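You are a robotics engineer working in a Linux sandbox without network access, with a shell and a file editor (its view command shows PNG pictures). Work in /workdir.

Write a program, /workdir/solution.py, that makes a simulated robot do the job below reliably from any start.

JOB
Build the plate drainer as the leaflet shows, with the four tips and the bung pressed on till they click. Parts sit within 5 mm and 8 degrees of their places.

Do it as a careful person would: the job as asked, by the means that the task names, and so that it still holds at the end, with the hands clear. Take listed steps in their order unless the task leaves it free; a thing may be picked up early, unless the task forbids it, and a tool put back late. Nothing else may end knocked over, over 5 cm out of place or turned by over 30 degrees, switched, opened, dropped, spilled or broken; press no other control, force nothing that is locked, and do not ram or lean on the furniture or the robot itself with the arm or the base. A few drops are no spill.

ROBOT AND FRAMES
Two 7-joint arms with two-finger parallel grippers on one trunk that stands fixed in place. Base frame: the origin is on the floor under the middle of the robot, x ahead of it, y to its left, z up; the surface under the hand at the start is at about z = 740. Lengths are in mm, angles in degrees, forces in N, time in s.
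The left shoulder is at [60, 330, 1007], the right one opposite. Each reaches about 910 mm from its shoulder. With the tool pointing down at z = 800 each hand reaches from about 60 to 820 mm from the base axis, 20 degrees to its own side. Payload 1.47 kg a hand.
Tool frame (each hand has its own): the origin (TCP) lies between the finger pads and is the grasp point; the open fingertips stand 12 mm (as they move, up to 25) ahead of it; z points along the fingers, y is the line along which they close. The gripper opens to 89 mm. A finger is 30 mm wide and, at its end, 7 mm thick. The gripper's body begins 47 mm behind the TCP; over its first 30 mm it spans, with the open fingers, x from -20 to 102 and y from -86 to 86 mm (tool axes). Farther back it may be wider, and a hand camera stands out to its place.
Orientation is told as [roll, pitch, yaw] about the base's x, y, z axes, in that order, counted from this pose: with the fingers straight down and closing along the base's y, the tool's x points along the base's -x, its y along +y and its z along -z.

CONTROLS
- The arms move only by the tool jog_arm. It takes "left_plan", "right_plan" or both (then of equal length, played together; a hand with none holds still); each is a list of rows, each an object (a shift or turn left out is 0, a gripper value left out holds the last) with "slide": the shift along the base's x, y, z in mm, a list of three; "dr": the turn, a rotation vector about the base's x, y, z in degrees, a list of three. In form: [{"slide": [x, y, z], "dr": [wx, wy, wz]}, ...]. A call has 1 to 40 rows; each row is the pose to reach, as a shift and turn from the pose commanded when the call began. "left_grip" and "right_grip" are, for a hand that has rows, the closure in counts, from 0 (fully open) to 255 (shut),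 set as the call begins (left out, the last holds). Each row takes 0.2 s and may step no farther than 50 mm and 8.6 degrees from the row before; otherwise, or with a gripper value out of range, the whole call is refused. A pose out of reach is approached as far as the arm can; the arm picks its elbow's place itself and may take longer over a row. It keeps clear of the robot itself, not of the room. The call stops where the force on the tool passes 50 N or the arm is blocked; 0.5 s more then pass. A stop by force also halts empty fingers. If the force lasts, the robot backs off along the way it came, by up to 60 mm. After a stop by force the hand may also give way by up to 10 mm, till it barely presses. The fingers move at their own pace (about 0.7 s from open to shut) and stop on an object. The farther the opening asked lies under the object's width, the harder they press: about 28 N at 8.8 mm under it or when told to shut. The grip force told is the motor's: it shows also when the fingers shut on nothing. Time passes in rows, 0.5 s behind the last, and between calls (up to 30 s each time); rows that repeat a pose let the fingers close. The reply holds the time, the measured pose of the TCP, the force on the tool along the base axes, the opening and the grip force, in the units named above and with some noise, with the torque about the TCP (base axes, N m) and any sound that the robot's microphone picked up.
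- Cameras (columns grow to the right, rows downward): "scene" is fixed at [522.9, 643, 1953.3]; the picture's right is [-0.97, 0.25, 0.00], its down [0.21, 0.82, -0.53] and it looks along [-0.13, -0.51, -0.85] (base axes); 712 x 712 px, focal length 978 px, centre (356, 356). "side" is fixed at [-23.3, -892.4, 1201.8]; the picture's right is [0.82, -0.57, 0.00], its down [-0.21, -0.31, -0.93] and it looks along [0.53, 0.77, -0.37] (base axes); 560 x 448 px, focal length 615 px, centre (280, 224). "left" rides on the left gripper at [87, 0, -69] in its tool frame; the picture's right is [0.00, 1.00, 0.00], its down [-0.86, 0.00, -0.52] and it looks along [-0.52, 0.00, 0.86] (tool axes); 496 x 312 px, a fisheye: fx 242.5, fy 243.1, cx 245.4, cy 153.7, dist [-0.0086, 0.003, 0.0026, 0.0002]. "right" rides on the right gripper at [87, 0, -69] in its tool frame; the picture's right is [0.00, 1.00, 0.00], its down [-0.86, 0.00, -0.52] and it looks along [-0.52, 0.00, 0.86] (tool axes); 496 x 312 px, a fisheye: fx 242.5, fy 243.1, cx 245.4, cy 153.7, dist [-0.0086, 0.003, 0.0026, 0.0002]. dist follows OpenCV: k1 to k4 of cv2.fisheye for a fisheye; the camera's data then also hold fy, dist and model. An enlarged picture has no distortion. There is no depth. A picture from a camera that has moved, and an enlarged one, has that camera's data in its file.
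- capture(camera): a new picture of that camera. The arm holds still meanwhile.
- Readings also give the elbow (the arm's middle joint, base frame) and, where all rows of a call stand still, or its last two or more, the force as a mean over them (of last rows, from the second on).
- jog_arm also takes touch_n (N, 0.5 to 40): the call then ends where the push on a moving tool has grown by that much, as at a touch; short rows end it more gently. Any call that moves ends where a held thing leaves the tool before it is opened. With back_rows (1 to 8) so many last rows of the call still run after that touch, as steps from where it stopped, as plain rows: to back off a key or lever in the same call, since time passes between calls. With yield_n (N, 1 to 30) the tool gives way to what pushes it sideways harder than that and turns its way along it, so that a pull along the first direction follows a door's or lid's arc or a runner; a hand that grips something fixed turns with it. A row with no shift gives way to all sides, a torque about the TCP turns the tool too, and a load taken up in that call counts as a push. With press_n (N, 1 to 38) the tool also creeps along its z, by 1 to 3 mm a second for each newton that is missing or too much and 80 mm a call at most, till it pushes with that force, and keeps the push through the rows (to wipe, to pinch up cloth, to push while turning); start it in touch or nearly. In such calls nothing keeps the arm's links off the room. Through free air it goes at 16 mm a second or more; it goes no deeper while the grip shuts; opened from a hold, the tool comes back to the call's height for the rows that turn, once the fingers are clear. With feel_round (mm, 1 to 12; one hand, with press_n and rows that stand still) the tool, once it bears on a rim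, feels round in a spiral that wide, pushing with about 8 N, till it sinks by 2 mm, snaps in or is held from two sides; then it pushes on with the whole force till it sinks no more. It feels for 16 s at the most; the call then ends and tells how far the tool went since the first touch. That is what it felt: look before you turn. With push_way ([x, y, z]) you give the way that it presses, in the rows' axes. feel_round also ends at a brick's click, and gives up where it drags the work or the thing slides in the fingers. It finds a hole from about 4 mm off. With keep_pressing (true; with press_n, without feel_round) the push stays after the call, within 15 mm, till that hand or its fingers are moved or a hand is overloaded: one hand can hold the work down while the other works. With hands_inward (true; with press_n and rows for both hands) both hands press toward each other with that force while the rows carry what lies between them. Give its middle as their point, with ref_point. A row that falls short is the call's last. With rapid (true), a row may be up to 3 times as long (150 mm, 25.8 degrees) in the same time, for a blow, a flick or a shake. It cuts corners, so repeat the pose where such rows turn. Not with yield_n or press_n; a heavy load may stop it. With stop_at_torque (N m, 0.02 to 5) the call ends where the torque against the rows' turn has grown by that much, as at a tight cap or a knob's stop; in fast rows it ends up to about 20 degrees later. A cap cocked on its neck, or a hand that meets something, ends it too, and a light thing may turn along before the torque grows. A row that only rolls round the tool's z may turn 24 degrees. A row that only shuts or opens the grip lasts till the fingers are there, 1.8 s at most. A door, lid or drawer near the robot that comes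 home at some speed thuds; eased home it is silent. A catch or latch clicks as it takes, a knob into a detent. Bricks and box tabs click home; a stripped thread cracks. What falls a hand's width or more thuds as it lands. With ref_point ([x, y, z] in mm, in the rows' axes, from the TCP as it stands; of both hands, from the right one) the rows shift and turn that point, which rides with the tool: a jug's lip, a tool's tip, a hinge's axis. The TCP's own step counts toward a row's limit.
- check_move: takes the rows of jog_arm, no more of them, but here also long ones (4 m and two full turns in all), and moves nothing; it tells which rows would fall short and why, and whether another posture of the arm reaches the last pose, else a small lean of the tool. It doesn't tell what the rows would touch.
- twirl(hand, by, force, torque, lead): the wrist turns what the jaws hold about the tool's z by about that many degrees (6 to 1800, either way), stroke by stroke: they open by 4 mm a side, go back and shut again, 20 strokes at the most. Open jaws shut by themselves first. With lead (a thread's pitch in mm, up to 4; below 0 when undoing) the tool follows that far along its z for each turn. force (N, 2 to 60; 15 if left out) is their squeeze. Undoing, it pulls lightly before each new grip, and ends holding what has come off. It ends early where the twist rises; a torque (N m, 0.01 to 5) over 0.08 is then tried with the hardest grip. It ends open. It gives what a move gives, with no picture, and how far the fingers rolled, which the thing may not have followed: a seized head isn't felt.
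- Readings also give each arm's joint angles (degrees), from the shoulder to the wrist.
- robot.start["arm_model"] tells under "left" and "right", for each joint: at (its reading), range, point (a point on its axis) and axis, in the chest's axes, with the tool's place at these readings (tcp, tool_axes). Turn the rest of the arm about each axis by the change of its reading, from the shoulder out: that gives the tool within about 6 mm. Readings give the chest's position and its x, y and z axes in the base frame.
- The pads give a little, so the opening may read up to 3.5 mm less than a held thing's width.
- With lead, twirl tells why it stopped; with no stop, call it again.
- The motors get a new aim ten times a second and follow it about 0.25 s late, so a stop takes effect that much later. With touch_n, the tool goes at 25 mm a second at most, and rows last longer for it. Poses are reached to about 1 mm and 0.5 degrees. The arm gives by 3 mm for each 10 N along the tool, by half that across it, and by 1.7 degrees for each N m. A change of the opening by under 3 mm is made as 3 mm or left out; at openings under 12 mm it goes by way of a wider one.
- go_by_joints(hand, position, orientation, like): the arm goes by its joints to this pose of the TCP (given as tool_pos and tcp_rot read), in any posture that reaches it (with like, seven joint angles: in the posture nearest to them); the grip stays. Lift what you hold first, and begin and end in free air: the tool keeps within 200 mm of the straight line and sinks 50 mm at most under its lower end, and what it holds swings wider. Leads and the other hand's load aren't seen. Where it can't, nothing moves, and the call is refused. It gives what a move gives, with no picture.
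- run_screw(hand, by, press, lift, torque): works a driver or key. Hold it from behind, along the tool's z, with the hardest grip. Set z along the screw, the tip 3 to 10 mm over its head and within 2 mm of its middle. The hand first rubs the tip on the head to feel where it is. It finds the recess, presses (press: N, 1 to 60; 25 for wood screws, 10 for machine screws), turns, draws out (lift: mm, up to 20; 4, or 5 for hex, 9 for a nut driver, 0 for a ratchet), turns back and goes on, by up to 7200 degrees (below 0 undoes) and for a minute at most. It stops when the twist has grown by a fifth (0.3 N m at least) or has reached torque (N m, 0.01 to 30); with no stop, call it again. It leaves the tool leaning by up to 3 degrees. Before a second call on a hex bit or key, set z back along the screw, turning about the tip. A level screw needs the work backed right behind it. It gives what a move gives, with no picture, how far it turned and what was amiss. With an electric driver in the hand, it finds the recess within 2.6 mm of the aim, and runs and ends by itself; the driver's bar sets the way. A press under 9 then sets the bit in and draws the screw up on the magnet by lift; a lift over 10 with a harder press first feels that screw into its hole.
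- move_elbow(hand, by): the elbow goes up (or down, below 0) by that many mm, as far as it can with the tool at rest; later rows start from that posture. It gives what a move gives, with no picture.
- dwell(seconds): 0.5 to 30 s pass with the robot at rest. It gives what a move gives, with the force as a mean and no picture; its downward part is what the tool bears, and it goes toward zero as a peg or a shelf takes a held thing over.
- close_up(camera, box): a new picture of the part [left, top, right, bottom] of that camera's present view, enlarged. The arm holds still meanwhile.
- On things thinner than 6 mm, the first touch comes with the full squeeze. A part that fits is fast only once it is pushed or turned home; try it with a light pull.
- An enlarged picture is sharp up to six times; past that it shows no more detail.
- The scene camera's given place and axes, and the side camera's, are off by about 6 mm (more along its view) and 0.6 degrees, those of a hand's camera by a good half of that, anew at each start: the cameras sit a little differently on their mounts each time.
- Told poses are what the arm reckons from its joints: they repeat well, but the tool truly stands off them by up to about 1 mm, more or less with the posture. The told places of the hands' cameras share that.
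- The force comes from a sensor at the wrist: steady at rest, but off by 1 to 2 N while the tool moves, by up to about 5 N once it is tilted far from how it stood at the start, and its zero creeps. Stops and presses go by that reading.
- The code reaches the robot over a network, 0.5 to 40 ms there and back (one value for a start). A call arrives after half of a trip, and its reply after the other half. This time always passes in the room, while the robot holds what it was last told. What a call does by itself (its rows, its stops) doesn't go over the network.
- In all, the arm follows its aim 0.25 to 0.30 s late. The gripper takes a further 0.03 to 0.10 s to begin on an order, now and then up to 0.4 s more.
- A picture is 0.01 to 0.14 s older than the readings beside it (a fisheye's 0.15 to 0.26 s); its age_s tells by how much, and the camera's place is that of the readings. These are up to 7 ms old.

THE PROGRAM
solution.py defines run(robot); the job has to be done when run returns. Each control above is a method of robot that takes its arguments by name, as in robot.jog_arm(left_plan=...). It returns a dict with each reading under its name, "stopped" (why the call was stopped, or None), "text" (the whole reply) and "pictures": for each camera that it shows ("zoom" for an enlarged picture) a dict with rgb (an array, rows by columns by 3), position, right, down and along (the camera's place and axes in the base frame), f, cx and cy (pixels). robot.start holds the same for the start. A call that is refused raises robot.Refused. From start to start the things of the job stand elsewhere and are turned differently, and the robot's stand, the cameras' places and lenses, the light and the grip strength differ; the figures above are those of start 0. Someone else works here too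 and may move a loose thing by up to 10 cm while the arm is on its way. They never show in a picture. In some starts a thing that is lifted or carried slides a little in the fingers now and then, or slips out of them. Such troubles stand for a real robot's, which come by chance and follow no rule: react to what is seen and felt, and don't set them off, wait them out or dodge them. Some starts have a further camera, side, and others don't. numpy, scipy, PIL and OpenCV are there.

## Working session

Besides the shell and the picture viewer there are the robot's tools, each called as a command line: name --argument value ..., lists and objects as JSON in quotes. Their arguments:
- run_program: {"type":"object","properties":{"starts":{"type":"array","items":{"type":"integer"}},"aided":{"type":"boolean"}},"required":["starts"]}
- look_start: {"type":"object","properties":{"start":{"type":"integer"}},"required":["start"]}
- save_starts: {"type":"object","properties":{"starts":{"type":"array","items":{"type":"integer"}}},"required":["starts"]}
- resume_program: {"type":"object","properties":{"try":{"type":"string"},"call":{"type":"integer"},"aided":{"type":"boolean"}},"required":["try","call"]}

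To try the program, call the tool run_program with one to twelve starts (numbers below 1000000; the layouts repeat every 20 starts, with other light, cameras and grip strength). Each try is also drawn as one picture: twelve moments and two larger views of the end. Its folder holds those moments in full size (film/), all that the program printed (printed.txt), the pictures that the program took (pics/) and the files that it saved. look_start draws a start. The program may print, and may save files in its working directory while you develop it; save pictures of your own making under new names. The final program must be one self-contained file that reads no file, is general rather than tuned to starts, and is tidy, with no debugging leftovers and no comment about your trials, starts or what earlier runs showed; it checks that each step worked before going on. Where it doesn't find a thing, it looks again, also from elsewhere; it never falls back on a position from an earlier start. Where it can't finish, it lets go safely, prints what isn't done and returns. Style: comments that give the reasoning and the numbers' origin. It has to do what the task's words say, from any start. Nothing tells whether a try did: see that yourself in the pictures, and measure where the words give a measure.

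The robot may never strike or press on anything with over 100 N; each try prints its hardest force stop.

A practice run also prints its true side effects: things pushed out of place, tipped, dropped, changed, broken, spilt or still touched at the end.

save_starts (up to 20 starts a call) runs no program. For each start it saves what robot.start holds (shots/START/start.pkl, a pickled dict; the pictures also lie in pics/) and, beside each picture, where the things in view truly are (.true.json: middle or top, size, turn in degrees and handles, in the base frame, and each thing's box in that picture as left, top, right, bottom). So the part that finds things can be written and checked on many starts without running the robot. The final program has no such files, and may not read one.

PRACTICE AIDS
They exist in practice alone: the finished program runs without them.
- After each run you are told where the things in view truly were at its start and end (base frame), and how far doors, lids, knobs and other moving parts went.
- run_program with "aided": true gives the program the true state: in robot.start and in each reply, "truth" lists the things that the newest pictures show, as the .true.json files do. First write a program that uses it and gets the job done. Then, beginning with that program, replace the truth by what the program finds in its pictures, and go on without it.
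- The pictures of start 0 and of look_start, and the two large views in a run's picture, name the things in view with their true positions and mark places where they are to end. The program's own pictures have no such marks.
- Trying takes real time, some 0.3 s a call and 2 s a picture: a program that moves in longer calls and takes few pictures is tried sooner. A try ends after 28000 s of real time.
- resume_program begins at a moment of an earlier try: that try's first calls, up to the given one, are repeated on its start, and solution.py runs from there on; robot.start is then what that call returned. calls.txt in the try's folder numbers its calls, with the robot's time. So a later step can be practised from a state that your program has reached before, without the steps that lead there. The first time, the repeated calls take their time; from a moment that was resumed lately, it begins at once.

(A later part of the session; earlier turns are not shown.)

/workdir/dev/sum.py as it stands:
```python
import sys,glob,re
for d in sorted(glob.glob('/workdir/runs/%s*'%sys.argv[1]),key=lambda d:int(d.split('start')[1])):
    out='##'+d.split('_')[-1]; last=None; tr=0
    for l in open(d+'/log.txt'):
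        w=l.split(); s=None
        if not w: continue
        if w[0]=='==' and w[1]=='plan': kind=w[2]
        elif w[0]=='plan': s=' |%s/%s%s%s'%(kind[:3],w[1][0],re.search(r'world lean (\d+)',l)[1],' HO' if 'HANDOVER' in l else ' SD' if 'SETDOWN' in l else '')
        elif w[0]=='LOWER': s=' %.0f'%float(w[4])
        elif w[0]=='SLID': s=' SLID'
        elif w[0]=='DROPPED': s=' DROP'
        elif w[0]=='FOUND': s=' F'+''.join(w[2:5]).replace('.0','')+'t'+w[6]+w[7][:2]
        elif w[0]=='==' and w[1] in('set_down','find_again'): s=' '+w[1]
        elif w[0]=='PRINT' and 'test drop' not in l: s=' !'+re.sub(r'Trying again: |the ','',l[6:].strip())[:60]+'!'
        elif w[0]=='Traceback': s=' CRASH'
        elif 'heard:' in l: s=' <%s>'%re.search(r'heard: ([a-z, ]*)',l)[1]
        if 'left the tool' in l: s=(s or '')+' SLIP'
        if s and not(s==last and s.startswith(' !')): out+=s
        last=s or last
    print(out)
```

run_program --starts '[11,12,13,14,15,16,17,18,19,21,23,24]'

```text
start 11: the program ran to its end; ended at 1100 s after 609 calls; force stops 0; side effects: rack tray is still touched; rack prong3 is still touched; picture: runs/020_start11/film.png
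truly, at the start (base frame, mm): drip base middle [469.0, -84.0, 754.0], turned 85.0 degrees; hoop rail middle [308.0, 24.0, 751.0], turned 88.0 degrees; hoop rail middle [318.0, -232.0, 751.0], turned -88.0 degrees; plate hoop middle [438.0, 174.0, 798.0], turned -3.0 degrees; plate hoop middle [472.0, 172.0, 798.0], turned -3.0 degrees; plate hoop middle [506.0, 170.0, 798.0], turned -3.0 degrees; plate hoop middle [540.0, 168.0, 798.0], turned -3.0 degrees; plate hoop middle [574.0, 166.0, 798.0], turned -3.0 degrees; plate hoop middle [608.0, 165.0, 798.0], turned -3.0 degrees; glass prong middle [456.0, -300.0, 801.0], turned -89.0 degrees; glass prong middle [500.0, -299.0, 801.0], turned -89.0 degrees; glass prong middle [544.0, -298.0, 801.0], turned -89.0 degrees; glass prong middle [588.0, -297.0, 801.0], turned -89.0 degrees; cutlery holder middle [558.0, -421.0, 784.0], turned -168.0 degrees; cutlery divider middle [380.0, -405.0, 795.0], turned -94.0 degrees; cutlery divider middle [416.0, -407.0, 795.0], turned -94.0 degrees
truly, at the end (base frame, mm): drip base middle [253.0, -172.0, 754.0], turned 62.0 degrees; hoop rail middle [278.0, -234.0, 758.0], turned 80.0 degrees; hoop rail middle [204.0, -195.0, 772.0], turned -100.0 degrees; plate hoop middle [227.0, -290.0, 801.0], turned -117.0 degrees; plate hoop middle [232.0, -261.0, 801.0], turned -118.0 degrees; plate hoop middle [237.0, -231.0, 801.0], turned 62.0 degrees; plate hoop middle [243.0, -202.0, 801.0], turned 62.0 degrees; plate hoop middle [242.0, -175.0, 818.0], turned 57.0 degrees; plate hoop middle [234.0, -161.0, 800.0], turned 28.0 degrees; glass prong middle [131.0, -256.0, 804.0], turned -37.0 degrees; glass prong middle [161.0, -200.0, 804.0], turned -48.0 degrees; glass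 prong middle [191.0, -143.0, 804.0], turned -54.0 degrees; glass prong middle [135.0, -65.0, 745.0], turned -75.0 degrees; cutlery holder middle [558.0, -421.0, 784.0], turned -168.0 degrees; cutlery divider middle [380.0, -405.0, 795.0], turned -94.0 degrees; cutlery divider middle [416.0, -407.0, 795.0], turned -94.0 degrees
Stopped: the left hand did not arrive (out of reach). Not put in: 4 x tip, 1 x holder, 2 x divider

start 12: the program ran to its end; ended at 771 s after 531 calls; force stops 0; side effects: none; picture: runs/020_start12/film.png
truly, at the start (base frame, mm): drip base middle [593.0, -40.0, 754.0], turned -90.0 degrees; hoop rail middle [433.0, 83.0, 751.0], turned -96.0 degrees; hoop rail middle [412.0, -255.0, 751.0], turned -91.0 degrees; plate hoop middle [555.0, 289.0, 798.0], turned -10.0 degrees; plate hoop middle [588.0, 283.0, 798.0], turned -10.0 degrees; plate hoop middle [622.0, 277.0, 798.0], turned -10.0 degrees; plate hoop middle [655.0, 272.0, 798.0], turned -10.0 degrees; plate hoop middle [689.0, 266.0, 798.0], turned -10.0 degrees; plate hoop middle [722.0, 260.0, 798.0], turned -10.0 degrees; glass prong middle [512.0, -244.0, 801.0], turned -90.0 degrees; glass prong middle [556.0, -245.0, 801.0], turned -90.0 degrees; glass prong middle [600.0, -245.0, 801.0], turned -90.0 degrees; glass prong middle [644.0, -245.0, 801.0], turned -90.0 degrees; cutlery holder middle [673.0, -353.0, 784.0], turned 142.0 degrees; cutlery divider middle [545.0, -332.0, 795.0], turned -63.0 degrees; cutlery divider middle [577.0, -316.0, 795.0], turned -63.0 degrees
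truly, at the end (base frame, mm): drip base middle [593.0, -40.0, 754.0], turned -90.0 degrees; hoop rail middle [595.0, -2.0, 758.0], turned -90.0 degrees; hoop rail middle [511.0, -2.0, 758.0], turned -90.0 degrees; plate hoop middle [553.0, -77.0, 801.0], turned -90.0 degrees; plate hoop middle [553.0, -49.0, 801.0], turned -90.0 degrees; plate hoop middle [553.0, -17.0, 801.0], turned -90.0 degrees; plate hoop middle [553.0, 13.0, 801.0], turned -89.0 degrees; plate hoop middle [553.0, 43.0, 801.0], turned -89.0 degrees; plate hoop middle [553.0, 75.0, 801.0], turned -90.0 degrees; glass prong middle [661.0, 93.0, 804.0], turned -120.0 degrees; glass prong middle [661.0, 29.0, 804.0], turned -75.0 degrees; glass prong middle [661.0, -36.0, 804.0], turned -75.0 degrees; glass prong middle [661.0, -100.0, 804.0], turned -90.0 degrees; cutlery holder middle [557.0, -156.0, 791.0], turned 90.0 degrees; cutlery divider middle [542.0, -157.0, 802.0], turned 90.0 degrees; cutlery divider middle [573.0, -157.0, 802.0], turned 90.0 degrees
The plate drainer is built.

start 13: the program ran to its end; ended at 791 s after 543 calls; force stops 0; side effects: none; picture: runs/020_start13/film.png
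truly, at the start (base frame, mm): drip base middle [558.0, 5.0, 754.0], turned -93.0 degrees; hoop rail middle [377.0, 149.0, 751.0], turned -95.0 degrees; hoop rail middle [362.0, -118.0, 751.0], turned -74.0 degrees; plate hoop middle [458.0, 280.0, 798.0], turned 0.0 degrees; plate hoop middle [492.0, 280.0, 798.0], turned 0.0 degrees; plate hoop middle [526.0, 280.0, 798.0], turned 0.0 degrees; plate hoop middle [560.0, 280.0, 798.0], turned 0.0 degrees; plate hoop middle [594.0, 280.0, 798.0], turned 0.0 degrees; plate hoop middle [628.0, 280.0, 798.0], turned 0.0 degrees; glass prong middle [479.0, -203.0, 801.0], turned -89.0 degrees; glass prong middle [523.0, -203.0, 801.0], turned -89.0 degrees; glass prong middle [567.0, -202.0, 801.0], turned -89.0 degrees; glass prong middle [611.0, -201.0, 801.0], turned -89.0 degrees; cutlery holder middle [756.0, -268.0, 784.0], turned 29.0 degrees; cutlery divider middle [576.0, -280.0, 795.0], turned -106.0 degrees; cutlery divider middle [611.0, -290.0, 795.0], turned -106.0 degrees
truly, at the end (base frame, mm): drip base middle [558.0, 4.0, 754.0], turned -93.0 degrees; hoop rail middle [478.0, 47.0, 758.0], turned -93.0 degrees; hoop rail middle [562.0, 43.0, 758.0], turned -93.0 degrees; plate hoop middle [516.0, -31.0, 801.0], turned 87.0 degrees; plate hoop middle [518.0, 0.0, 801.0], turned 87.0 degrees; plate hoop middle [520.0, 30.0, 801.0], turned 87.0 degrees; plate hoop middle [521.0, 60.0, 801.0], turned 87.0 degrees; plate hoop middle [522.0, 90.0, 801.0], turned 87.0 degrees; plate hoop middle [524.0, 120.0, 801.0], turned 87.0 degrees; glass prong middle [632.0, 133.0, 804.0], turned -63.0 degrees; glass prong middle [629.0, 69.0, 804.0], turned -47.0 degrees; glass prong middle [626.0, 5.0, 804.0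], turned -76.0 degrees; glass prong middle [623.0, -59.0, 804.0], turned -78.0 degrees; cutlery holder middle [516.0, -110.0, 791.0], turned 88.0 degrees; cutlery divider middle [501.0, -109.0, 802.0], turned -92.0 degrees; cutlery divider middle [531.0, -110.0, 802.0], turned -92.0 degrees
The plate drainer is built.

start 14: the program ran to its end; ended at 692 s after 474 calls; force stops 0; side effects: none; picture: runs/020_start14/film.png
truly, at the start (base frame, mm): drip base middle [480.0, 122.0, 754.0], turned -93.0 degrees; hoop rail middle [305.0, 256.0, 751.0], turned -90.0 degrees; hoop rail middle [317.0, -66.0, 751.0], turned -93.0 degrees; plate hoop middle [370.0, 397.0, 798.0], turned -9.0 degrees; plate hoop middle [403.0, 392.0, 798.0], turned -9.0 degrees; plate hoop middle [437.0, 387.0, 798.0], turned -9.0 degrees; plate hoop middle [470.0, 382.0, 798.0], turned -9.0 degrees; plate hoop middle [504.0, 377.0, 798.0], turned -9.0 degrees; plate hoop middle [538.0, 372.0, 798.0], turned -9.0 degrees; glass prong middle [403.0, -91.0, 801.0], turned -94.0 degrees; glass prong middle [447.0, -94.0, 801.0], turned -94.0 degrees; glass prong middle [490.0, -97.0, 801.0], turned -94.0 degrees; glass prong middle [534.0, -100.0, 801.0], turned -94.0 degrees; cutlery holder middle [635.0, -191.0, 784.0], turned 155.0 degrees; cutlery divider middle [379.0, -177.0, 795.0], turned -94.0 degrees; cutlery divider middle [415.0, -180.0, 795.0], turned -94.0 degrees
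truly, at the end (base frame, mm): drip base middle [480.0, 122.0, 754.0], turned -93.0 degrees; hoop rail middle [400.0, 164.0, 758.0], turned -93.0 degrees; hoop rail middle [484.0, 161.0, 758.0], turned -93.0 degrees; plate hoop middle [446.0, 237.0, 801.0], turned -93.0 degrees; plate hoop middle [444.0, 207.0, 801.0], turned -93.0 degrees; plate hoop middle [443.0, 175.0, 801.0], turned -93.0 degrees; plate hoop middle [442.0, 149.0, 801.0], turned -93.0 degrees; plate hoop middle [439.0, 116.0, 801.0], turned -93.0 degrees; plate hoop middle [438.0, 87.0, 801.0], turned -93.0 degrees; glass prong middle [555.0, 251.0, 804.0], turned -62.0 degrees; glass prong middle [551.0, 187.0, 804.0], turned -78.0 degrees; glass prong middle [548.0, 122.0, 804.0], turned -78.0 degrees; glass prong middle [545.0, 59.0, 804.0], turned -83.0 degrees; cutlery holder middle [438.0, 8.0, 791.0], turned 88.0 degrees; cutlery divider middle [453.0, 8.0, 802.0], turned -92.0 degrees; cutlery divider middle [424.0, 8.0, 802.0], turned -92.0 degrees
The plate drainer is built.

start 15: the program ran to its end; ended at 711 s after 500 calls; force stops 0; side effects: none; picture: runs/020_start15/film.png
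truly, at the start (base frame, mm): drip base middle [432.0, 69.0, 754.0], turned -98.0 degrees; hoop rail middle [223.0, 95.0, 751.0], turned -90.0 degrees; hoop rail middle [269.0, -21.0, 751.0], turned -87.0 degrees; plate hoop middle [350.0, 321.0, 798.0], turned -1.0 degrees; plate hoop middle [384.0, 320.0, 798.0], turned -1.0 degrees; plate hoop middle [418.0, 319.0, 798.0], turned -1.0 degrees; plate hoop middle [452.0, 318.0, 798.0], turned -1.0 degrees; plate hoop middle [486.0, 318.0, 798.0], turned -1.0 degrees; plate hoop middle [520.0, 317.0, 798.0], turned -1.0 degrees; glass prong middle [376.0, -143.0, 801.0], turned -95.0 degrees; glass prong middle [420.0, -147.0, 801.0], turned -95.0 degrees; glass prong middle [463.0, -151.0, 801.0], turned -95.0 degrees; glass prong middle [507.0, -156.0, 801.0], turned -95.0 degrees; cutlery holder middle [532.0, -297.0, 784.0], turned -38.0 degrees; cutlery divider middle [303.0, -260.0, 795.0], turned -86.0 degrees; cutlery divider middle [339.0, -257.0, 795.0], turned -86.0 degrees
truly, at the end (base frame, mm): drip base middle [432.0, 69.0, 754.0], turned -97.0 degrees; hoop rail middle [355.0, 118.0, 758.0], turned -98.0 degrees; hoop rail middle [438.0, 107.0, 758.0], turned -98.0 degrees; plate hoop middle [407.0, 187.0, 801.0], turned -97.0 degrees; plate hoop middle [403.0, 157.0, 801.0], turned 83.0 degrees; plate hoop middle [399.0, 128.0, 801.0], turned 83.0 degrees; plate hoop middle [395.0, 100.0, 801.0], turned 83.0 degrees; plate hoop middle [391.0, 66.0, 801.0], turned 83.0 degrees; plate hoop middle [387.0, 38.0, 801.0], turned 82.0 degrees; glass prong middle [516.0, 191.0, 804.0], turned -83.0 degrees; glass prong middle [508.0, 128.0, 804.0], turned -83.0 degrees; glass prong middle [500.0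, 65.0, 804.0], turned -97.0 degrees; glass prong middle [491.0, 1.0, 804.0], turned -83.0 degrees; cutlery holder middle [382.0, -40.0, 791.0], turned -97.0 degrees; cutlery divider middle [397.0, -42.0, 802.0], turned -97.0 degrees; cutlery divider middle [367.0, -38.0, 802.0], turned -97.0 degrees
The plate drainer is built.

start 16: the program ran to its end; ended at 753 s after 523 calls; force stops 0; side effects: none; picture: runs/020_start16/film.png
truly, at the start (base frame, mm): drip base middle [554.0, 2.0, 754.0], turned -92.0 degrees; hoop rail middle [391.0, 121.0, 751.0], turned -97.0 degrees; hoop rail middle [386.0, -140.0, 751.0], turned 97.0 degrees; plate hoop middle [458.0, 280.0, 798.0], turned 0.0 degrees; plate hoop middle [492.0, 280.0, 798.0], turned 0.0 degrees; plate hoop middle [526.0, 280.0, 798.0], turned 0.0 degrees; plate hoop middle [560.0, 280.0, 798.0], turned 0.0 degrees; plate hoop middle [594.0, 280.0, 798.0], turned 0.0 degrees; plate hoop middle [628.0, 280.0, 798.0], turned 0.0 degrees; glass prong middle [533.0, -218.0, 801.0], turned -90.0 degrees; glass prong middle [577.0, -218.0, 801.0], turned -90.0 degrees; glass prong middle [621.0, -218.0, 801.0], turned -90.0 degrees; glass prong middle [665.0, -218.0, 801.0], turned -90.0 degrees; cutlery holder middle [792.0, -261.0, 784.0], turned 73.0 degrees; cutlery divider middle [520.0, -298.0, 795.0], turned -101.0 degrees; cutlery divider middle [555.0, -305.0, 795.0], turned -101.0 degrees
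truly, at the end (base frame, mm): drip base middle [555.0, 2.0, 754.0], turned -92.0 degrees; hoop rail middle [475.0, 43.0, 758.0], turned -92.0 degrees; hoop rail middle [559.0, 40.0, 758.0], turned 88.0 degrees; plate hoop middle [513.0, -35.0, 801.0], turned 88.0 degrees; plate hoop middle [515.0, -3.0, 801.0], turned 88.0 degrees; plate hoop middle [516.0, 26.0, 801.0], turned 88.0 degrees; plate hoop middle [517.0, 54.0, 801.0], turned 88.0 degrees; plate hoop middle [519.0, 87.0, 801.0], turned 88.0 degrees; plate hoop middle [519.0, 117.0, 801.0], turned 88.0 degrees; glass prong middle [628.0, 131.0, 804.0], turned -62.0 degrees; glass prong middle [625.0, 67.0, 804.0], turned -77.0 degrees; glass prong middle [623.0, 3.0, 804.0], turned -77.0 degrees; glass prong middle [620.0, -62.0, 804.0], turned -76.0 degrees; cutlery holder middle [513.0, -114.0, 791.0], turned 88.0 degrees; cutlery divider middle [498.0, -114.0, 802.0], turned -92.0 degrees; cutlery divider middle [528.0, -115.0, 802.0], turned -92.0 degrees
The plate drainer is built.

start 17: the program ran to its end; ended at 773 s after 518 calls; force stops 0; side effects: none; picture: runs/020_start17/film.png
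truly, at the start (base frame, mm): drip base middle [557.0, -82.0, 754.0], turned -96.0 degrees; hoop rail middle [386.0, 85.0, 751.0], turned -99.0 degrees; hoop rail middle [341.0, -250.0, 751.0], turned -96.0 degrees; plate hoop middle [458.0, 196.0, 798.0], turned -4.0 degrees; plate hoop middle [492.0, 193.0, 798.0], turned -4.0 degrees; plate hoop middle [526.0, 191.0, 798.0], turned -4.0 degrees; plate hoop middle [560.0, 188.0, 798.0], turned -4.0 degrees; plate hoop middle [593.0, 185.0, 798.0], turned -4.0 degrees; plate hoop middle [627.0, 183.0, 798.0], turned -4.0 degrees; glass prong middle [563.0, -303.0, 801.0], turned -85.0 degrees; glass prong middle [607.0, -299.0, 801.0], turned -85.0 degrees; glass prong middle [651.0, -295.0, 801.0], turned -85.0 degrees; glass prong middle [694.0, -291.0, 801.0], turned -85.0 degrees; cutlery holder middle [634.0, -396.0, 784.0], turned 37.0 degrees; cutlery divider middle [431.0, -399.0, 795.0], turned -91.0 degrees; cutlery divider middle [467.0, -400.0, 795.0], turned -91.0 degrees
truly, at the end (base frame, mm): drip base middle [557.0, -82.0, 754.0], turned -96.0 degrees; hoop rail middle [564.0, -44.0, 758.0], turned -96.0 degrees; hoop rail middle [480.0, -36.0, 758.0], turned -96.0 degrees; plate hoop middle [515.0, -115.0, 801.0], turned 84.0 degrees; plate hoop middle [518.0, -85.0, 801.0], turned 84.0 degrees; plate hoop middle [521.0, -55.0, 801.0], turned 84.0 degrees; plate hoop middle [523.0, -27.0, 801.0], turned 84.0 degrees; plate hoop middle [527.0, 5.0, 801.0], turned 84.0 degrees; plate hoop middle [529.0, 32.0, 801.0], turned 84.0 degrees; glass prong middle [619.0, -149.0, 804.0], turned -65.0 degrees; glass prong middle [625.0, -85.0, 804.0], turned -66.0 degrees; glass prong middle [632.0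, -22.0, 804.0], turned -51.0 degrees; glass prong middle [638.0, 42.0, 804.0], turned -51.0 degrees; cutlery holder middle [511.0, -195.0, 791.0], turned 84.0 degrees; cutlery divider middle [525.0, -197.0, 802.0], turned 85.0 degrees; cutlery divider middle [496.0, -194.0, 802.0], turned 85.0 degrees
The plate drainer is built.

start 18: the program ran to its end; ended at 720 s after 492 calls; force stops 0; side effects: none; picture: runs/020_start18/film.png
truly, at the start (base frame, mm): drip base middle [485.0, 50.0, 754.0], turned -90.0 degrees; hoop rail middle [314.0, 280.0, 751.0], turned -98.0 degrees; hoop rail middle [277.0, -57.0, 751.0], turned -85.0 degrees; plate hoop middle [403.0, 357.0, 798.0], turned 5.0 degrees; plate hoop middle [437.0, 360.0, 798.0], turned 5.0 degrees; plate hoop middle [471.0, 364.0, 798.0], turned 5.0 degrees; plate hoop middle [505.0, 367.0, 798.0], turned 5.0 degrees; plate hoop middle [539.0, 370.0, 798.0], turned 5.0 degrees; plate hoop middle [573.0, 373.0, 798.0], turned 5.0 degrees; glass prong middle [397.0, -155.0, 801.0], turned -90.0 degrees; glass prong middle [441.0, -155.0, 801.0], turned -90.0 degrees; glass prong middle [485.0, -155.0, 801.0], turned -90.0 degrees; glass prong middle [529.0, -155.0, 801.0], turned -90.0 degrees; cutlery holder middle [652.0, -204.0, 784.0], turned 123.0 degrees; cutlery divider middle [466.0, -246.0, 795.0], turned -80.0 degrees; cutlery divider middle [502.0, -240.0, 795.0], turned -80.0 degrees
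truly, at the end (base frame, mm): drip base middle [485.0, 50.0, 754.0], turned -90.0 degrees; hoop rail middle [403.0, 87.0, 758.0], turned -90.0 degrees; hoop rail middle [487.0, 88.0, 758.0], turned -90.0 degrees; plate hoop middle [444.0, 161.0, 801.0], turned 90.0 degrees; plate hoop middle [445.0, 134.0, 801.0], turned 90.0 degrees; plate hoop middle [445.0, 104.0, 801.0], turned 90.0 degrees; plate hoop middle [445.0, 73.0, 801.0], turned 90.0 degrees; plate hoop middle [445.0, 43.0, 801.0], turned 90.0 degrees; plate hoop middle [445.0, 10.0, 801.0], turned 90.0 degrees; glass prong middle [552.0, 182.0, 804.0], turned -75.0 degrees; glass prong middle [553.0, 118.0, 804.0], turned -90.0 degrees; glass prong middle [554.0, -10.0, 804.0], turned -75.0 degrees; glass prong middle [554.0, 54.0, 804.0], turned -60.0 degrees; cutlery holder middle [450.0, -66.0, 791.0], turned 90.0 degrees; cutlery divider middle [435.0, -66.0, 802.0], turned -90.0 degrees; cutlery divider middle [465.0, -66.0, 802.0], turned -90.0 degrees
The plate drainer is built.

start 19: the program ran to its end; ended at 812 s after 542 calls; force stops 0; side effects: none; picture: runs/020_start19/film.png
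truly, at the start (base frame, mm): drip base middle [502.0, -95.0, 754.0], turned -89.0 degrees; hoop rail middle [283.0, -26.0, 751.0], turned -88.0 degrees; hoop rail middle [314.0, -295.0, 751.0], turned 114.0 degrees; plate hoop middle [432.0, 193.0, 798.0], turned 2.0 degrees; plate hoop middle [466.0, 194.0, 798.0], turned 2.0 degrees; plate hoop middle [500.0, 195.0, 798.0], turned 2.0 degrees; plate hoop middle [534.0, 197.0, 798.0], turned 2.0 degrees; plate hoop middle [568.0, 198.0, 798.0], turned 2.0 degrees; plate hoop middle [602.0, 199.0, 798.0], turned 2.0 degrees; glass prong middle [438.0, -307.0, 801.0], turned -90.0 degrees; glass prong middle [482.0, -308.0, 801.0], turned -90.0 degrees; glass prong middle [526.0, -308.0, 801.0], turned -90.0 degrees; glass prong middle [570.0, -308.0, 801.0], turned -90.0 degrees; cutlery holder middle [545.0, -446.0, 784.0], turned 68.0 degrees; cutlery divider middle [401.0, -401.0, 795.0], turned -89.0 degrees; cutlery divider middle [437.0, -400.0, 795.0], turned -89.0 degrees
truly, at the end (base frame, mm): drip base middle [502.0, -95.0, 754.0], turned -89.0 degrees; hoop rail middle [504.0, -56.0, 758.0], turned -89.0 degrees; hoop rail middle [420.0, -58.0, 758.0], turned 91.0 degrees; plate hoop middle [463.0, -130.0, 801.0], turned 91.0 degrees; plate hoop middle [462.0, -104.0, 801.0], turned 91.0 degrees; plate hoop middle [463.0, -72.0, 801.0], turned 91.0 degrees; plate hoop middle [462.0, -42.0, 801.0], turned 91.0 degrees; plate hoop middle [461.0, -12.0, 801.0], turned 91.0 degrees; plate hoop middle [460.0, 17.0, 801.0], turned 91.0 degrees; glass prong middle [571.0, -154.0, 804.0], turned -74.0 degrees; glass prong middle [570.0, -89.0, 804.0], turned -59.0 degrees; glass prong middle [569.0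, -26.0, 804.0], turned -60.0 degrees; glass prong middle [568.0, 38.0, 804.0], turned -59.0 degrees; cutlery holder middle [468.0, -212.0, 791.0], turned 91.0 degrees; cutlery divider middle [483.0, -212.0, 802.0], turned 91.0 degrees; cutlery divider middle [453.0, -213.0, 802.0], turned 91.0 degrees
The plate drainer is built.

start 21: the program ran to its end; ended at 680 s after 476 calls; force stops 0; side effects: none; picture: runs/020_start21/film.png
truly, at the start (base frame, mm): drip base middle [437.0, 37.0, 754.0], turned -91.0 degrees; hoop rail middle [285.0, 153.0, 751.0], turned -91.0 degrees; hoop rail middle [273.0, -89.0, 751.0], turned -92.0 degrees; plate hoop middle [358.0, 275.0, 798.0], turned 3.0 degrees; plate hoop middle [392.0, 277.0, 798.0], turned 3.0 degrees; plate hoop middle [426.0, 278.0, 798.0], turned 3.0 degrees; plate hoop middle [460.0, 280.0, 798.0], turned 3.0 degrees; plate hoop middle [494.0, 282.0, 798.0], turned 3.0 degrees; plate hoop middle [528.0, 283.0, 798.0], turned 3.0 degrees; glass prong middle [362.0, -176.0, 801.0], turned -92.0 degrees; glass prong middle [406.0, -177.0, 801.0], turned -92.0 degrees; glass prong middle [450.0, -179.0, 801.0], turned -92.0 degrees; glass prong middle [494.0, -181.0, 801.0], turned -92.0 degrees; cutlery holder middle [620.0, -354.0, 784.0], turned 6.0 degrees; cutlery divider middle [492.0, -268.0, 795.0], turned -104.0 degrees; cutlery divider middle [527.0, -277.0, 795.0], turned -104.0 degrees
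truly, at the end (base frame, mm): drip base middle [437.0, 37.0, 754.0], turned -91.0 degrees; hoop rail middle [355.0, 76.0, 758.0], turned -90.0 degrees; hoop rail middle [439.0, 75.0, 758.0], turned -90.0 degrees; plate hoop middle [398.0, 151.0, 801.0], turned -91.0 degrees; plate hoop middle [398.0, 121.0, 801.0], turned 90.0 degrees; plate hoop middle [398.0, 90.0, 801.0], turned 89.0 degrees; plate hoop middle [397.0, 60.0, 801.0], turned 89.0 degrees; plate hoop middle [397.0, 30.0, 801.0], turned 89.0 degrees; plate hoop middle [397.0, 3.0, 801.0], turned 89.0 degrees; glass prong middle [507.0, 168.0, 804.0], turned -75.0 degrees; glass prong middle [506.0, 104.0, 804.0], turned -90.0 degrees; glass prong middle [505.0, 40.0, 804.0], turned -76.0 degrees; glass prong middle [504.0, -24.0, 804.0], turned -76.0 degrees; cutlery holder middle [400.0, -79.0, 791.0], turned 89.0 degrees; cutlery divider middle [385.0, -78.0, 802.0], turned -91.0 degrees; cutlery divider middle [415.0, -79.0, 802.0], turned -91.0 degrees
The plate drainer is built.

start 23: the program ran to its end; ended at 777 s after 533 calls; force stops 0; side effects: none; picture: runs/020_start23/film.png
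truly, at the start (base frame, mm): drip base middle [521.0, -76.0, 754.0], turned -92.0 degrees; hoop rail middle [320.0, 47.0, 751.0], turned -91.0 degrees; hoop rail middle [371.0, -199.0, 751.0], turned 93.0 degrees; plate hoop middle [400.0, 179.0, 798.0], turned 0.0 degrees; plate hoop middle [434.0, 179.0, 798.0], turned 0.0 degrees; plate hoop middle [468.0, 180.0, 798.0], turned 0.0 degrees; plate hoop middle [502.0, 180.0, 798.0], turned 0.0 degrees; plate hoop middle [536.0, 180.0, 798.0], turned 0.0 degrees; plate hoop middle [570.0, 180.0, 798.0], turned 0.0 degrees; glass prong middle [448.0, -285.0, 801.0], turned -96.0 degrees; glass prong middle [491.0, -290.0, 801.0], turned -96.0 degrees; glass prong middle [535.0, -295.0, 801.0], turned -96.0 degrees; glass prong middle [579.0, -300.0, 801.0], turned -96.0 degrees; cutlery holder middle [555.0, -378.0, 784.0], turned -95.0 degrees; cutlery divider middle [429.0, -396.0, 795.0], turned -99.0 degrees; cutlery divider middle [465.0, -402.0, 795.0], turned -99.0 degrees
truly, at the end (base frame, mm): drip base middle [521.0, -76.0, 754.0], turned -92.0 degrees; hoop rail middle [441.0, -35.0, 758.0], turned -92.0 degrees; hoop rail middle [525.0, -38.0, 758.0], turned 88.0 degrees; plate hoop middle [486.0, 37.0, 801.0], turned 88.0 degrees; plate hoop middle [485.0, 10.0, 801.0], turned 88.0 degrees; plate hoop middle [484.0, -21.0, 801.0], turned 88.0 degrees; plate hoop middle [482.0, -52.0, 801.0], turned 88.0 degrees; plate hoop middle [481.0, -82.0, 801.0], turned 88.0 degrees; plate hoop middle [480.0, -109.0, 801.0], turned 88.0 degrees; glass prong middle [586.0, -138.0, 804.0], turned -93.0 degrees; glass prong middle [589.0, -74.0, 804.0], turned -74.0 degrees; glass prong middle [591.0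, -10.0, 804.0], turned -77.0 degrees; glass prong middle [594.0, 53.0, 804.0], turned -47.0 degrees; cutlery holder middle [479.0, -190.0, 791.0], turned -92.0 degrees; cutlery divider middle [494.0, -191.0, 802.0], turned -92.0 degrees; cutlery divider middle [464.0, -190.0, 802.0], turned 88.0 degrees
The plate drainer is built.

start 24: the program ran to its end; ended at 193 s after 83 calls; force stops 0; side effects: none; picture: runs/020_start24/film.png
truly, at the start (base frame, mm): drip base middle [468.0, 18.0, 754.0], turned -87.0 degrees; hoop rail middle [273.0, 136.0, 751.0], turned -88.0 degrees; hoop rail middle [264.0, -120.0, 751.0], turned -100.0 degrees; plate hoop middle [389.0, 289.0, 798.0], turned -3.0 degrees; plate hoop middle [423.0, 287.0, 798.0], turned -3.0 degrees; plate hoop middle [457.0, 286.0, 798.0], turned -3.0 degrees; plate hoop middle [491.0, 284.0, 798.0], turned -3.0 degrees; plate hoop middle [525.0, 282.0, 798.0], turned -3.0 degrees; plate hoop middle [559.0, 280.0, 798.0], turned -3.0 degrees; glass prong middle [406.0, -213.0, 801.0], turned -88.0 degrees; glass prong middle [450.0, -211.0, 801.0], turned -88.0 degrees; glass prong middle [494.0, -209.0, 801.0], turned -88.0 degrees; glass prong middle [538.0, -207.0, 801.0], turned -88.0 degrees; cutlery holder middle [681.0, -219.0, 784.0], turned 106.0 degrees; cutlery divider middle [362.0, -315.0, 795.0], turned -83.0 degrees; cutlery divider middle [397.0, -311.0, 795.0], turned -83.0 degrees
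truly, at the end (base frame, mm): drip base middle [468.0, 18.0, 754.0], turned -87.0 degrees; hoop rail middle [273.0, 136.0, 751.0], turned -88.0 degrees; hoop rail middle [344.0, -73.0, 751.0], turned -87.0 degrees; plate hoop middle [389.0, 289.0, 798.0], turned -3.0 degrees; plate hoop middle [423.0, 287.0, 798.0], turned -3.0 degrees; plate hoop middle [457.0, 286.0, 798.0], turned -3.0 degrees; plate hoop middle [491.0, 284.0, 798.0], turned -3.0 degrees; plate hoop middle [525.0, 282.0, 798.0], turned -3.0 degrees; plate hoop middle [559.0, 280.0, 798.0], turned -3.0 degrees; glass prong middle [406.0, -213.0, 801.0], turned -88.0 degrees; glass prong middle [450.0, -211.0, 801.0], turned -88.0 degrees; glass prong middle [494.0, -209.0, 801.0], turned -88.0 degrees; glass prong middle [538.0, -207.0, 801.0], turned -88.0 degrees; cutlery holder middle [681.0, -219.0, 784.0], turned 106.0 degrees; cutlery divider middle [362.0, -315.0, 795.0], turned -83.0 degrees; cutlery divider middle [397.0, -311.0, 795.0], turned -83.0 degrees
Stopped: no hand can get at the rail. Not put in: 2 x rail, 6 x hoop, 1 x bung, 4 x prong, 4 x tip, 1 x holder, 2 x divider
```

```bash
cd /workdir; python3 dev/sum.py 020 | cut -c1-1800; for d in runs/020*; do echo $d; n=$(grep -n "== inspect" $d/log.txt | cut -d: -f1); [ -n "$n" ] && tail -n +$n $d/log.txt | grep "fit " | awk '{printf "%s%s ", substr($2,1,1), $8}'; echo; done
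```

```text
##start11 |rai/r0 -0 |rai/l0 16 -0 |hoo/r0 0 |hoo/r0 0 F[586,-177,801]t1se |hoo/l0 -1 F[587,-147,801]t0se |hoo/l0 -0 |hoo/l0 0 F[593,-87,800]t0se |hoo/l0 1 F[596,-58,800]t1se |bun/l15 8 <snap> |pro/r0 find_again !base had been moved.! 19 18 -2 |pro/r0 -1 |pro/r0 20 20 -1 |pro/r0 -0 |tip/l0 find_again !base had been moved.! find_again !base had been moved.! set_down F[569,1,749]t1st |tip/l23 !jog_arm was refused: row 1 steps farther than a row can; not! !left hand did not arrive (out of reach).! set_down F[570,1,749]t1st |tip/l25 !left hand did not arrive (out of reach).! set_down F[570,0,749]t1st |tip/l24 !left hand did not arrive (out of reach).! set_down F[570,-1,749]t1st |tip/l24 !left hand did not arrive (out of reach).! !Stopped: left hand did not arrive (out of reach). Not put in! set_down
##start12 |rai/r0 0 |rai/r0 -0 |hoo/l0 -0 |hoo/l0 -0 |hoo/l0 -0 |hoo/l0 -1 |hoo/l0 -1 |hoo/l0 -0 |bun/r0 10 <snap> |pro/r24 20 20 0 |pro/r12 19 -0 |pro/r12 20 20 -0 |pro/r0 0 |tip/l12 8 <snap> |tip/l12 7 <snap> |tip/r12 8 <snap> |tip/r12 7 <snap> |hol/r0 -1 |div/r0 85 85 81 81 86 85 86 2 |div/r0 86 86 86 86 2 !The plate drainer is built.!
##start13 |rai/l0 0 |rai/r0 15 -1 |hoo/l0 -0 |hoo/l0 -0 |hoo/l0 -0 |hoo/l0 -1 |hoo/l0 -1 |hoo/l0 -0 |bun/l15 9 8 <snap> |pro/l12 0 |pro/l12 -0 |pro/r12 -0 |pro/r0 0 |tip/l0 7 <snap> |tip/l0 7 <snap> |tip/l12 9 !tip is not in fingers as it was.! set_down F[392,-5,749]t1st |tip/l13 7 <snap> |tip/r24 8 <snap> |hol/r15 -0 |div/r0 -0 |div/r0 84 -0 !The plate drainer is built.!
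##start14 |rai/l0 -0 |rai/r0 -0 |hoo/l0 -1 |hoo/l0 -1 |hoo/l0 -1 |hoo/l0 -1 |hoo/l0 -0 |hoo/l0 0 |bun/r0 8 <snap> |pro/l0 0 |pro/l0 -0 |pro/l0 -0 |pro/r0 -0 |tip/l0 7 <snap> |tip/r24 8 <snap> |tip/r24 8 <snap> |tip/r32 9 <snap> |hol/r0 -0 |div/r0 -0 |div/l0 1 !The plate drainer is built.!
##start15 |rai/l0 -0 |rai/r0 0 |hoo/l0 -1 |hoo/l0 -0 |hoo/l0 -0 |hoo/l0 -1 |hoo/l0 -0 |hoo/r12 22 0 |bun/l0 9 <snap> |pro/l0 0 |pro/l0 19 -1 |pro/l0 -1 |pro/r0 19 -0 |tip/l0 9 6 <snap> |tip/l0 7 <snap> |tip/l12 8 <snap> |tip/r24 8 <snap> |hol/r0 13 -0 |div/l0 84 84 84 0 |div/l0 0 !The plate drainer is built.!
##start16 |rai/l0 0 |rai/l0 1 |hoo/l0 -1 |hoo/l0 -1 |hoo/l0 -0 |hoo/l0 -0 |hoo/l0 0 |hoo/l0 -0 |bun/r0 !bung is not where it was.! F[433,-277,752]t90fa |bun/r0 HO 9 <snap> |pro/l12 0 |pro/r12 19 -0 |pro/r12 -0 |pro/r0 20 0 |tip/l0 8 <snap> |tip/r12 8 <snap> |tip/r12 7 <snap> |tip/r24 9 7 <snap> |hol/r15 13 0 |div/r0 84 0 |div/r0 0 !The plate drainer is built.!
##start17 |rai/l0 0 |rai/l0 0 |hoo/l0 -1 |hoo/l0 -1 |hoo/l0 -1 |hoo/l0 -0 |hoo/l0 -1 |hoo/l0 -2 |bun/r0 9 <snap> |pro/r12 20 -0 |pro/r12 19 19 -1 |pro/r0 -0 |pro/r0 -0 |tip/r12 8 <snap> |tip/r0 8 <snap> |tip/l12 8 <snap> |tip/r12 SLIP SLIP !right hand did not arrive (stopped in row 16 (right hand): h! SLIP F[404,91,748]t92fa |tip/l0 HO 7 <snap> |hol/r0 -0 |div/r0 -0 |div/r0 -0 !The plate drainer is built.!
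##start18 |rai/l0 0 |rai/r0 -0 |hoo/l0 16 -2 |hoo/l0 -1 |hoo/l0 -0 |hoo/l0 -0 |hoo/l0 -0 |hoo/l0 0 |bun/l15 8 <snap> |pro/l0 0 |pro/l0 -0 |pro/r0 -0 |pro/r0 -0 |tip/r12 7 <snap> |tip/l15 7 <snap> |tip/l15 8 <snap> |tip/l15 7 <snap> |hol/r0 -0 |div/r0 4 4 4 F[435,-67,802]t1se |div/r0 80 0 !The plate drainer is built.!
##start19 |rai/l0 0 |rai/l0 0 |hoo/l0 -0 |hoo/l0 -0 |hoo/l0 -1 |hoo/l0 -0 |hoo/l0 -0 |hoo/l0 0 |bun/r0 8 <snap> |pro/r0 20 20 0 |pro/r0 20 -0 |pro/r0 -0 |pro/r0 -0 |tip/r0 7 <snap> |tip/r0 7 <snap> |tip/r0 7 <snap> |tip/r12 SLIP SLIP !right hand did not arrive (stopped in row 6 (right hand): he! SLIP F[374,-127,748]t92fa |tip/l15 SD set_down F[333,25,749]t1st |tip/r1 8 <snap> |hol/r0 13 13 13 13 12 -0 |div/r0 -0 |div/r0 1 !The plate drainer is built.!
##start21 |rai/l0 0 |rai/r0 -0 |hoo/l0 -0 |hoo/l0 -0 |hoo/l0 -0 |hoo/l0 -0 |hoo/l0 -0 |hoo/r0 1 |bun/r15 8 <snap> |pro/l0 0 |pro/l0 -0 |pro/r0 0 |pro/r0 -0 |tip/l0 8 <snap> |tip/r0 8 <snap> |tip/r24 8 <snap> |tip/r24 8 <snap> |hol/r0 12 -1 |div/r0 84 0 |div/r0 1 !The plate drainer is built.!
##start23 |rai/l0 -0 |rai/l0 0 |hoo/l0 0 |hoo/l0 SLIP SLIP !left hand did not arrive (stopped in row 5 (left hand): held! SLIP F[537,180,797]t2fa |hoo/l2 -2 |hoo/l0 SLIP SLIP !left hand did not arrive (stopped in row 5 (left hand): held! SLIP F[501,180,797]t2fa |hoo/l2 -1 |hoo/l0 -1 |hoo/l0 -0 |hoo/l0 -3 |bun/r0 9 <snap> |pro/r12 0 |pro/r0 -0 |pro/r0 2 |pro/r0 0 |tip/l0 7 <snap> |tip/r0 7 <snap> |tip/r0 7 <snap> |tip/r12 7 <snap> |hol/r0 12 -0 |div/r0 -0 |div/r0 !right arm cannot take divider in that way.! |div/r0 84 84 0 !The plate drainer is built.!
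##start24 |rai/l0 SLIP SLIP !left hand did not arrive (stopped in row 10 (left hand): hel! SLIP F[343,-73,752]t85fa !no hand can get at rail.! !Stopped: no hand can get at rail. Not put in: 2 x rail, 6 x !
runs/020_start11

runs/020_start12
b0.65 r0.72 r0.68 h0.50 h0.49 h0.49 h0.51 h0.51 h0.50 b0.56 p0.58 p0.63 p0.73 p0.63 t0.60 t0.56 t0.62 t0.59 h0.66 d0.59 d0.58 
runs/020_start13
b0.70 r0.73 r0.68 h0.54 h0.53 h0.53 h0.53 h0.55 h0.55 b0.54 p0.67 p0.71 p0.69 p0.70 t0.58 t0.60 t0.51 t0.49 h0.67 d0.68 d0.59 
runs/020_start14
b0.64 r0.71 r0.68 h0.48 h0.46 h0.47 h0.50 h0.49 h0.52 b0.52 p0.60 p0.64 p0.68 p0.61 t0.48 t0.56 t0.60 t0.56 h0.64 d0.57 d0.57 
runs/020_start15
b0.64 r0.69 r0.60 h0.46 h0.44 h0.45 h0.47 h0.44 h0.47 b0.54 p0.67 p0.59 p0.65 p0.69 t0.56 t0.46 t0.50 t0.65 h0.66 d0.56 d0.59 
runs/020_start16
b0.67 r0.72 r0.67 h0.51 h0.50 h0.49 h0.49 h0.51 h0.50 b0.50 p0.63 p0.68 p0.71 p0.65 t0.50 t0.63 t0.53 t0.52 h0.68 d0.58 d0.62 
runs/020_start17
b0.69 r0.75 r0.67 h0.52 h0.51 h0.50 h0.52 h0.57 h0.53 b0.57 p0.64 p0.59 p0.75 p0.56 t0.45 t0.55 t0.62 t0.46 h0.74 d0.65 d0.61 
runs/020_start18
b0.67 r0.71 r0.66 h0.52 h0.52 h0.55 h0.54 h0.54 h0.62 b0.58 p0.60 p0.72 p0.65 p0.70 t0.58 t0.71 t0.61 t0.61 h0.70 d0.71 d0.60 
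runs/020_start19
b0.65 r0.74 r0.70 h0.51 h0.50 h0.51 h0.55 h0.51 h0.56 b0.54 p0.67 p0.68 p0.77 p0.66 t0.58 t0.55 t0.60 t0.56 h0.68 d0.60 d0.58 
runs/020_start21
b0.71 r0.74 r0.70 h0.51 h0.50 h0.53 h0.52 h0.52 h0.60 b0.58 p0.65 p0.77 p0.68 p0.61 t0.55 t0.77 t0.55 t0.51 h0.65 d0.69 d0.61 
runs/020_start23
b0.68 r0.72 r0.70 h0.54 h0.52 h0.54 h0.52 h0.55 h0.55 b0.65 p0.63 p0.65 p0.69 p0.64 t0.48 t0.55 t0.63 t0.55 h0.72 d0.64 d0.58 
runs/020_start24
```

View /workdir/runs/020_start11/film.png

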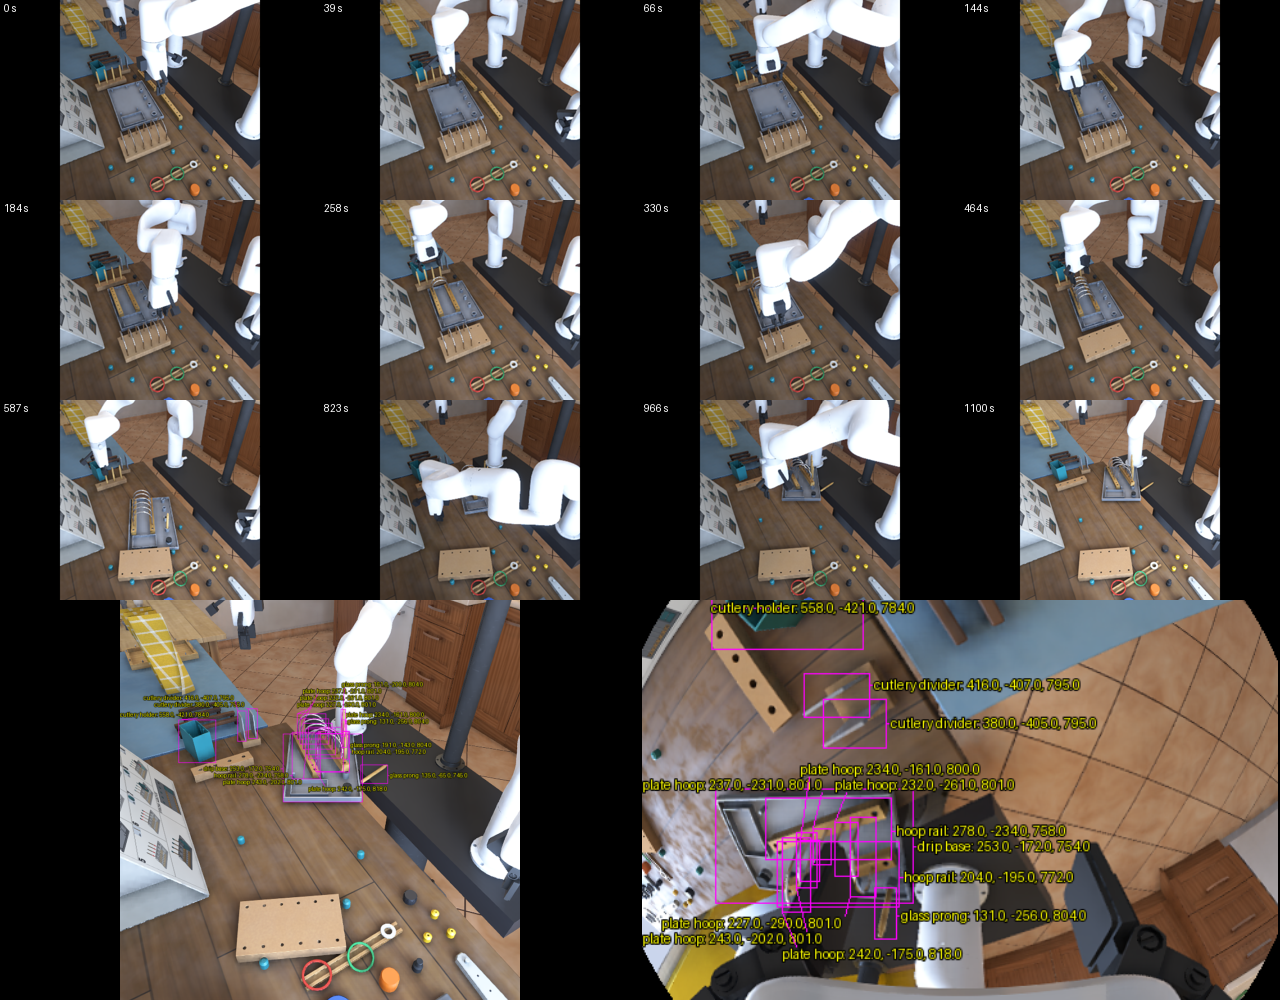

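```bash
cd /workdir; L=runs/020_start11/log.txt; n=$(grep -n "== find_again" $L | head -1 | cut -d: -f1); sed -n "$((n-42)),$((n+1))p" $L | cut -c1-210
```

```text
   l t485.0 n3 [369.0, -288.6, 794.8] hd-60 ln15 miss [-0.0, 0.1, 0.2, 0.1, 0.1, -0.1] F [0.9, 0.2, 0.4] op 36.8 st554 el1174 j7 -6  
   l t487.0 n7 [369.1, -288.6, 776.1] hd-60 ln15 miss [-0.0, 0.0, 0.3, 0.0, 0.1, -0.1] F [0.7, 0.5, 0.5] op 36.8 st554 el1165 j7 -6 {'touch_n': 4} 
   l t488.1 n2 [369.0, -288.7, 776.4] hd-60 ln15 miss [0.1, 0.1, -0.1, 0.0, 0.1, -0.0] F [0.9, 0.3, 0.7] op 22.9 st554 el1165 j7 -6  
== insert bung t=488
   l t493.6 n21 [400.5, 45.6, 810.0] hd9 ln15 miss [-0.6, -0.3, 0.0, 0.0, -0.0, 0.3] F [0.9, 0.3, 0.2] op 23.1 st331 el1284 j7 54  
   l t494.5 n2 [401.7, 44.9, 810.0] hd10 ln15 miss [0.4, 0.6, 0.3, 0.1, -0.0, -0.1] F [0.8, 0.4, -0.3] op 23.5 st333 el1283 j7 55  
   look v100 left insert bung
     fit base [100] sup 0.80 n 449 [-1.5, 0.2, 0.1, -0.0, -0.1, -0.1]
   look v101 left insert bung
     fit base [100, 101] sup 0.80 n 506 [0.0, 0.0, 0.1, -0.0, -0.1, -0.0]
     fit bung [101] sup 0.82 n 58 [-0.0, 0.1, 0.1, 0.0, -0.1, 0.0]
     fit bung [101] sup 0.82 n 58 [-0.1, 0.1, 0.2, 0.0, -0.4, 0.0]
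   l t496.4 n3 [405.9, 45.4, 802.5] hd9 ln15 miss [-0.1, -0.5, 0.1, -0.1, -0.2, 0.1] F [0.5, 0.1, 0.1] op 23.5 st334 el1280 j7 52  
   l t497.3 n2 [405.9, 45.0, 797.6] hd9 ln15 miss [-0.2, -0.1, -0.0, -0.1, -0.2, 0.1] F [0.7, 0.4, 0.1] op 23.5 st334 el1278 j7 51  
   l t498.9 n10 [405.9, 44.2, 793.5] hd9 ln15 miss [2.7, 0.7, -11.1, -0.1, -0.2, 0.1] F [0.3, 0.4, 0.8] op 23.5 st334 el1276 j7 51 {'touch_n': 3} ['stopped in row 5 (left hand): the force on the tool changed by
   LOWER touched True left 8.4 of 9.5
   l t501.1 n8 [406.0, 44.1, 785.2] hd10 ln15 miss [-2.1, 0.1, 8.0, 0.0, 0.0, -0.1] F [-8.4, 5.6, 23.4] op 23.5 st334 el1272 j7 50 {'press_n': 24.0, 'push_way': [0, 0, -1]} ['heard: snap']
   l t502.2 n3 [406.0, 44.2, 785.2] hd9 ln15 miss [-1.8, -0.1, 6.8, -0.0, -0.0, 0.1] F [-1.1, -0.4, 3.1] op 23.5 st334 el1273 j7 50  
   l t503.3 n3 [406.0, 44.2, 785.3] hd9 ln15 miss [-0.2, -0.0, 0.8, -0.1, -0.0, 0.0] F [-0.5, -2.2, 0.1] op 23.5 st334 el1273 j7 50  
   l t504.5 n2 [406.4, 44.5, 785.4] hd9 ln15 miss [0.3, -0.2, 0.4, 0.0, 0.3, 0.0] F [1.0, 0.4, 0.3] op 36.3 st334 el1273 j7 50  
   l t506.0 n5 [405.8, 44.9, 815.4] hd10 ln15 miss [-0.3, -0.6, 0.1, -0.0, 0.2, -0.1] F [1.0, 0.4, 0.1] op 36.3 st335 el1285 j7 55  
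   l t507.6 n5 [405.9, 44.3, 911.7] hd9 ln15 miss [-0.3, 0.3, 0.5, 0.1, 0.2, 0.0] F [0.6, 0.2, 0.0] op 36.3 st358 el1293 j7 81  
   look v102 left insert bung
     fit bung [102] sup 0.91 n 81 [0.1, -0.0, 0.0, 0.0, 0.0, 0.0]
== plan prong t=508
   snap 13
   plan right cost 2.4 lean 0 at [588.0, -297.0, 744.0] w 10 world lean 0  0.0s
== pick prong t=508
   l t510.6 n12 [330.0, 500.3, 1030.3] hd30 ln0 miss [0.1, -0.3, -0.3, 0.0, 0.0, -0.0] F [0.7, 0.0, 0.1] op 36.3 st364 el1129 j7 49  
   r t513.8 n9 [587.9, -297.9, 908.9] hd1 ln0 miss [-0.2, 0.4, 0.1, 0.1, -0.1, 0.0] F [-0.6, 0.1, 0.4] op 22.9 st477 el1278 j7 2  
   look v103 right pick prong
     fit prong stand [103] sup 0.83 n 128 [-0.5, 0.3, 0.3, -0.0, 0.0, -0.0]
   look v104 right pick prong
     fit prong [104] sup 0.91 n 96 [-0.1, -0.1, -0.0, 0.2, 0.0, -0.0]
   r t515.9 n3 [588.6, -297.3, 893.0] hd1 ln0 miss [0.2, -0.8, -0.2, 0.1, 0.1, -0.0] F [-0.5, 0.3, 0.4] op 22.9 st473 el1275 j7 2  
   r t518.8 n12 [588.7, -298.1, 849.9] hd1 ln0 miss [0.4, 0.0, -0.2, 0.1, 0.1, -0.0] F [-0.5, 0.1, 0.4] op 22.9 st463 el1266 j7 2 {'touch_n': 4} 
   r t520.0 n2 [588.7, -298.1, 850.0] hd1 ln0 miss [0.2, 0.0, -0.2, 0.1, 0.1, -0.0] F [-0.5, 0.1, 0.6] op 10.1 st463 el1266 j7 2  
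== insert prong t=520
   r t525.1 n21 [405.9, -21.2, 889.7] hd39 ln1 miss [-2.5, 1.8, 1.0, -0.3, -0.7, 0.3] F [-1.4, -6.0, 1.5] op 10.1 st412 el1295 j7 4  
   r t526.2 n3 [406.5, -18.0, 891.0] hd40 ln0 miss [-0.0, -0.3, -0.3, -0.4, -0.4, -0.1] F [-1.5, -6.1, 1.5] op 10.1 st413 el1294 j7 4  
   look v105 right insert prong
     fit base [105] sup 0.13 n 571 [-0.7, -1.6, 0.2, -0.0, -0.0, 1.7]
== find_again base t=526
== survey  t=526
```

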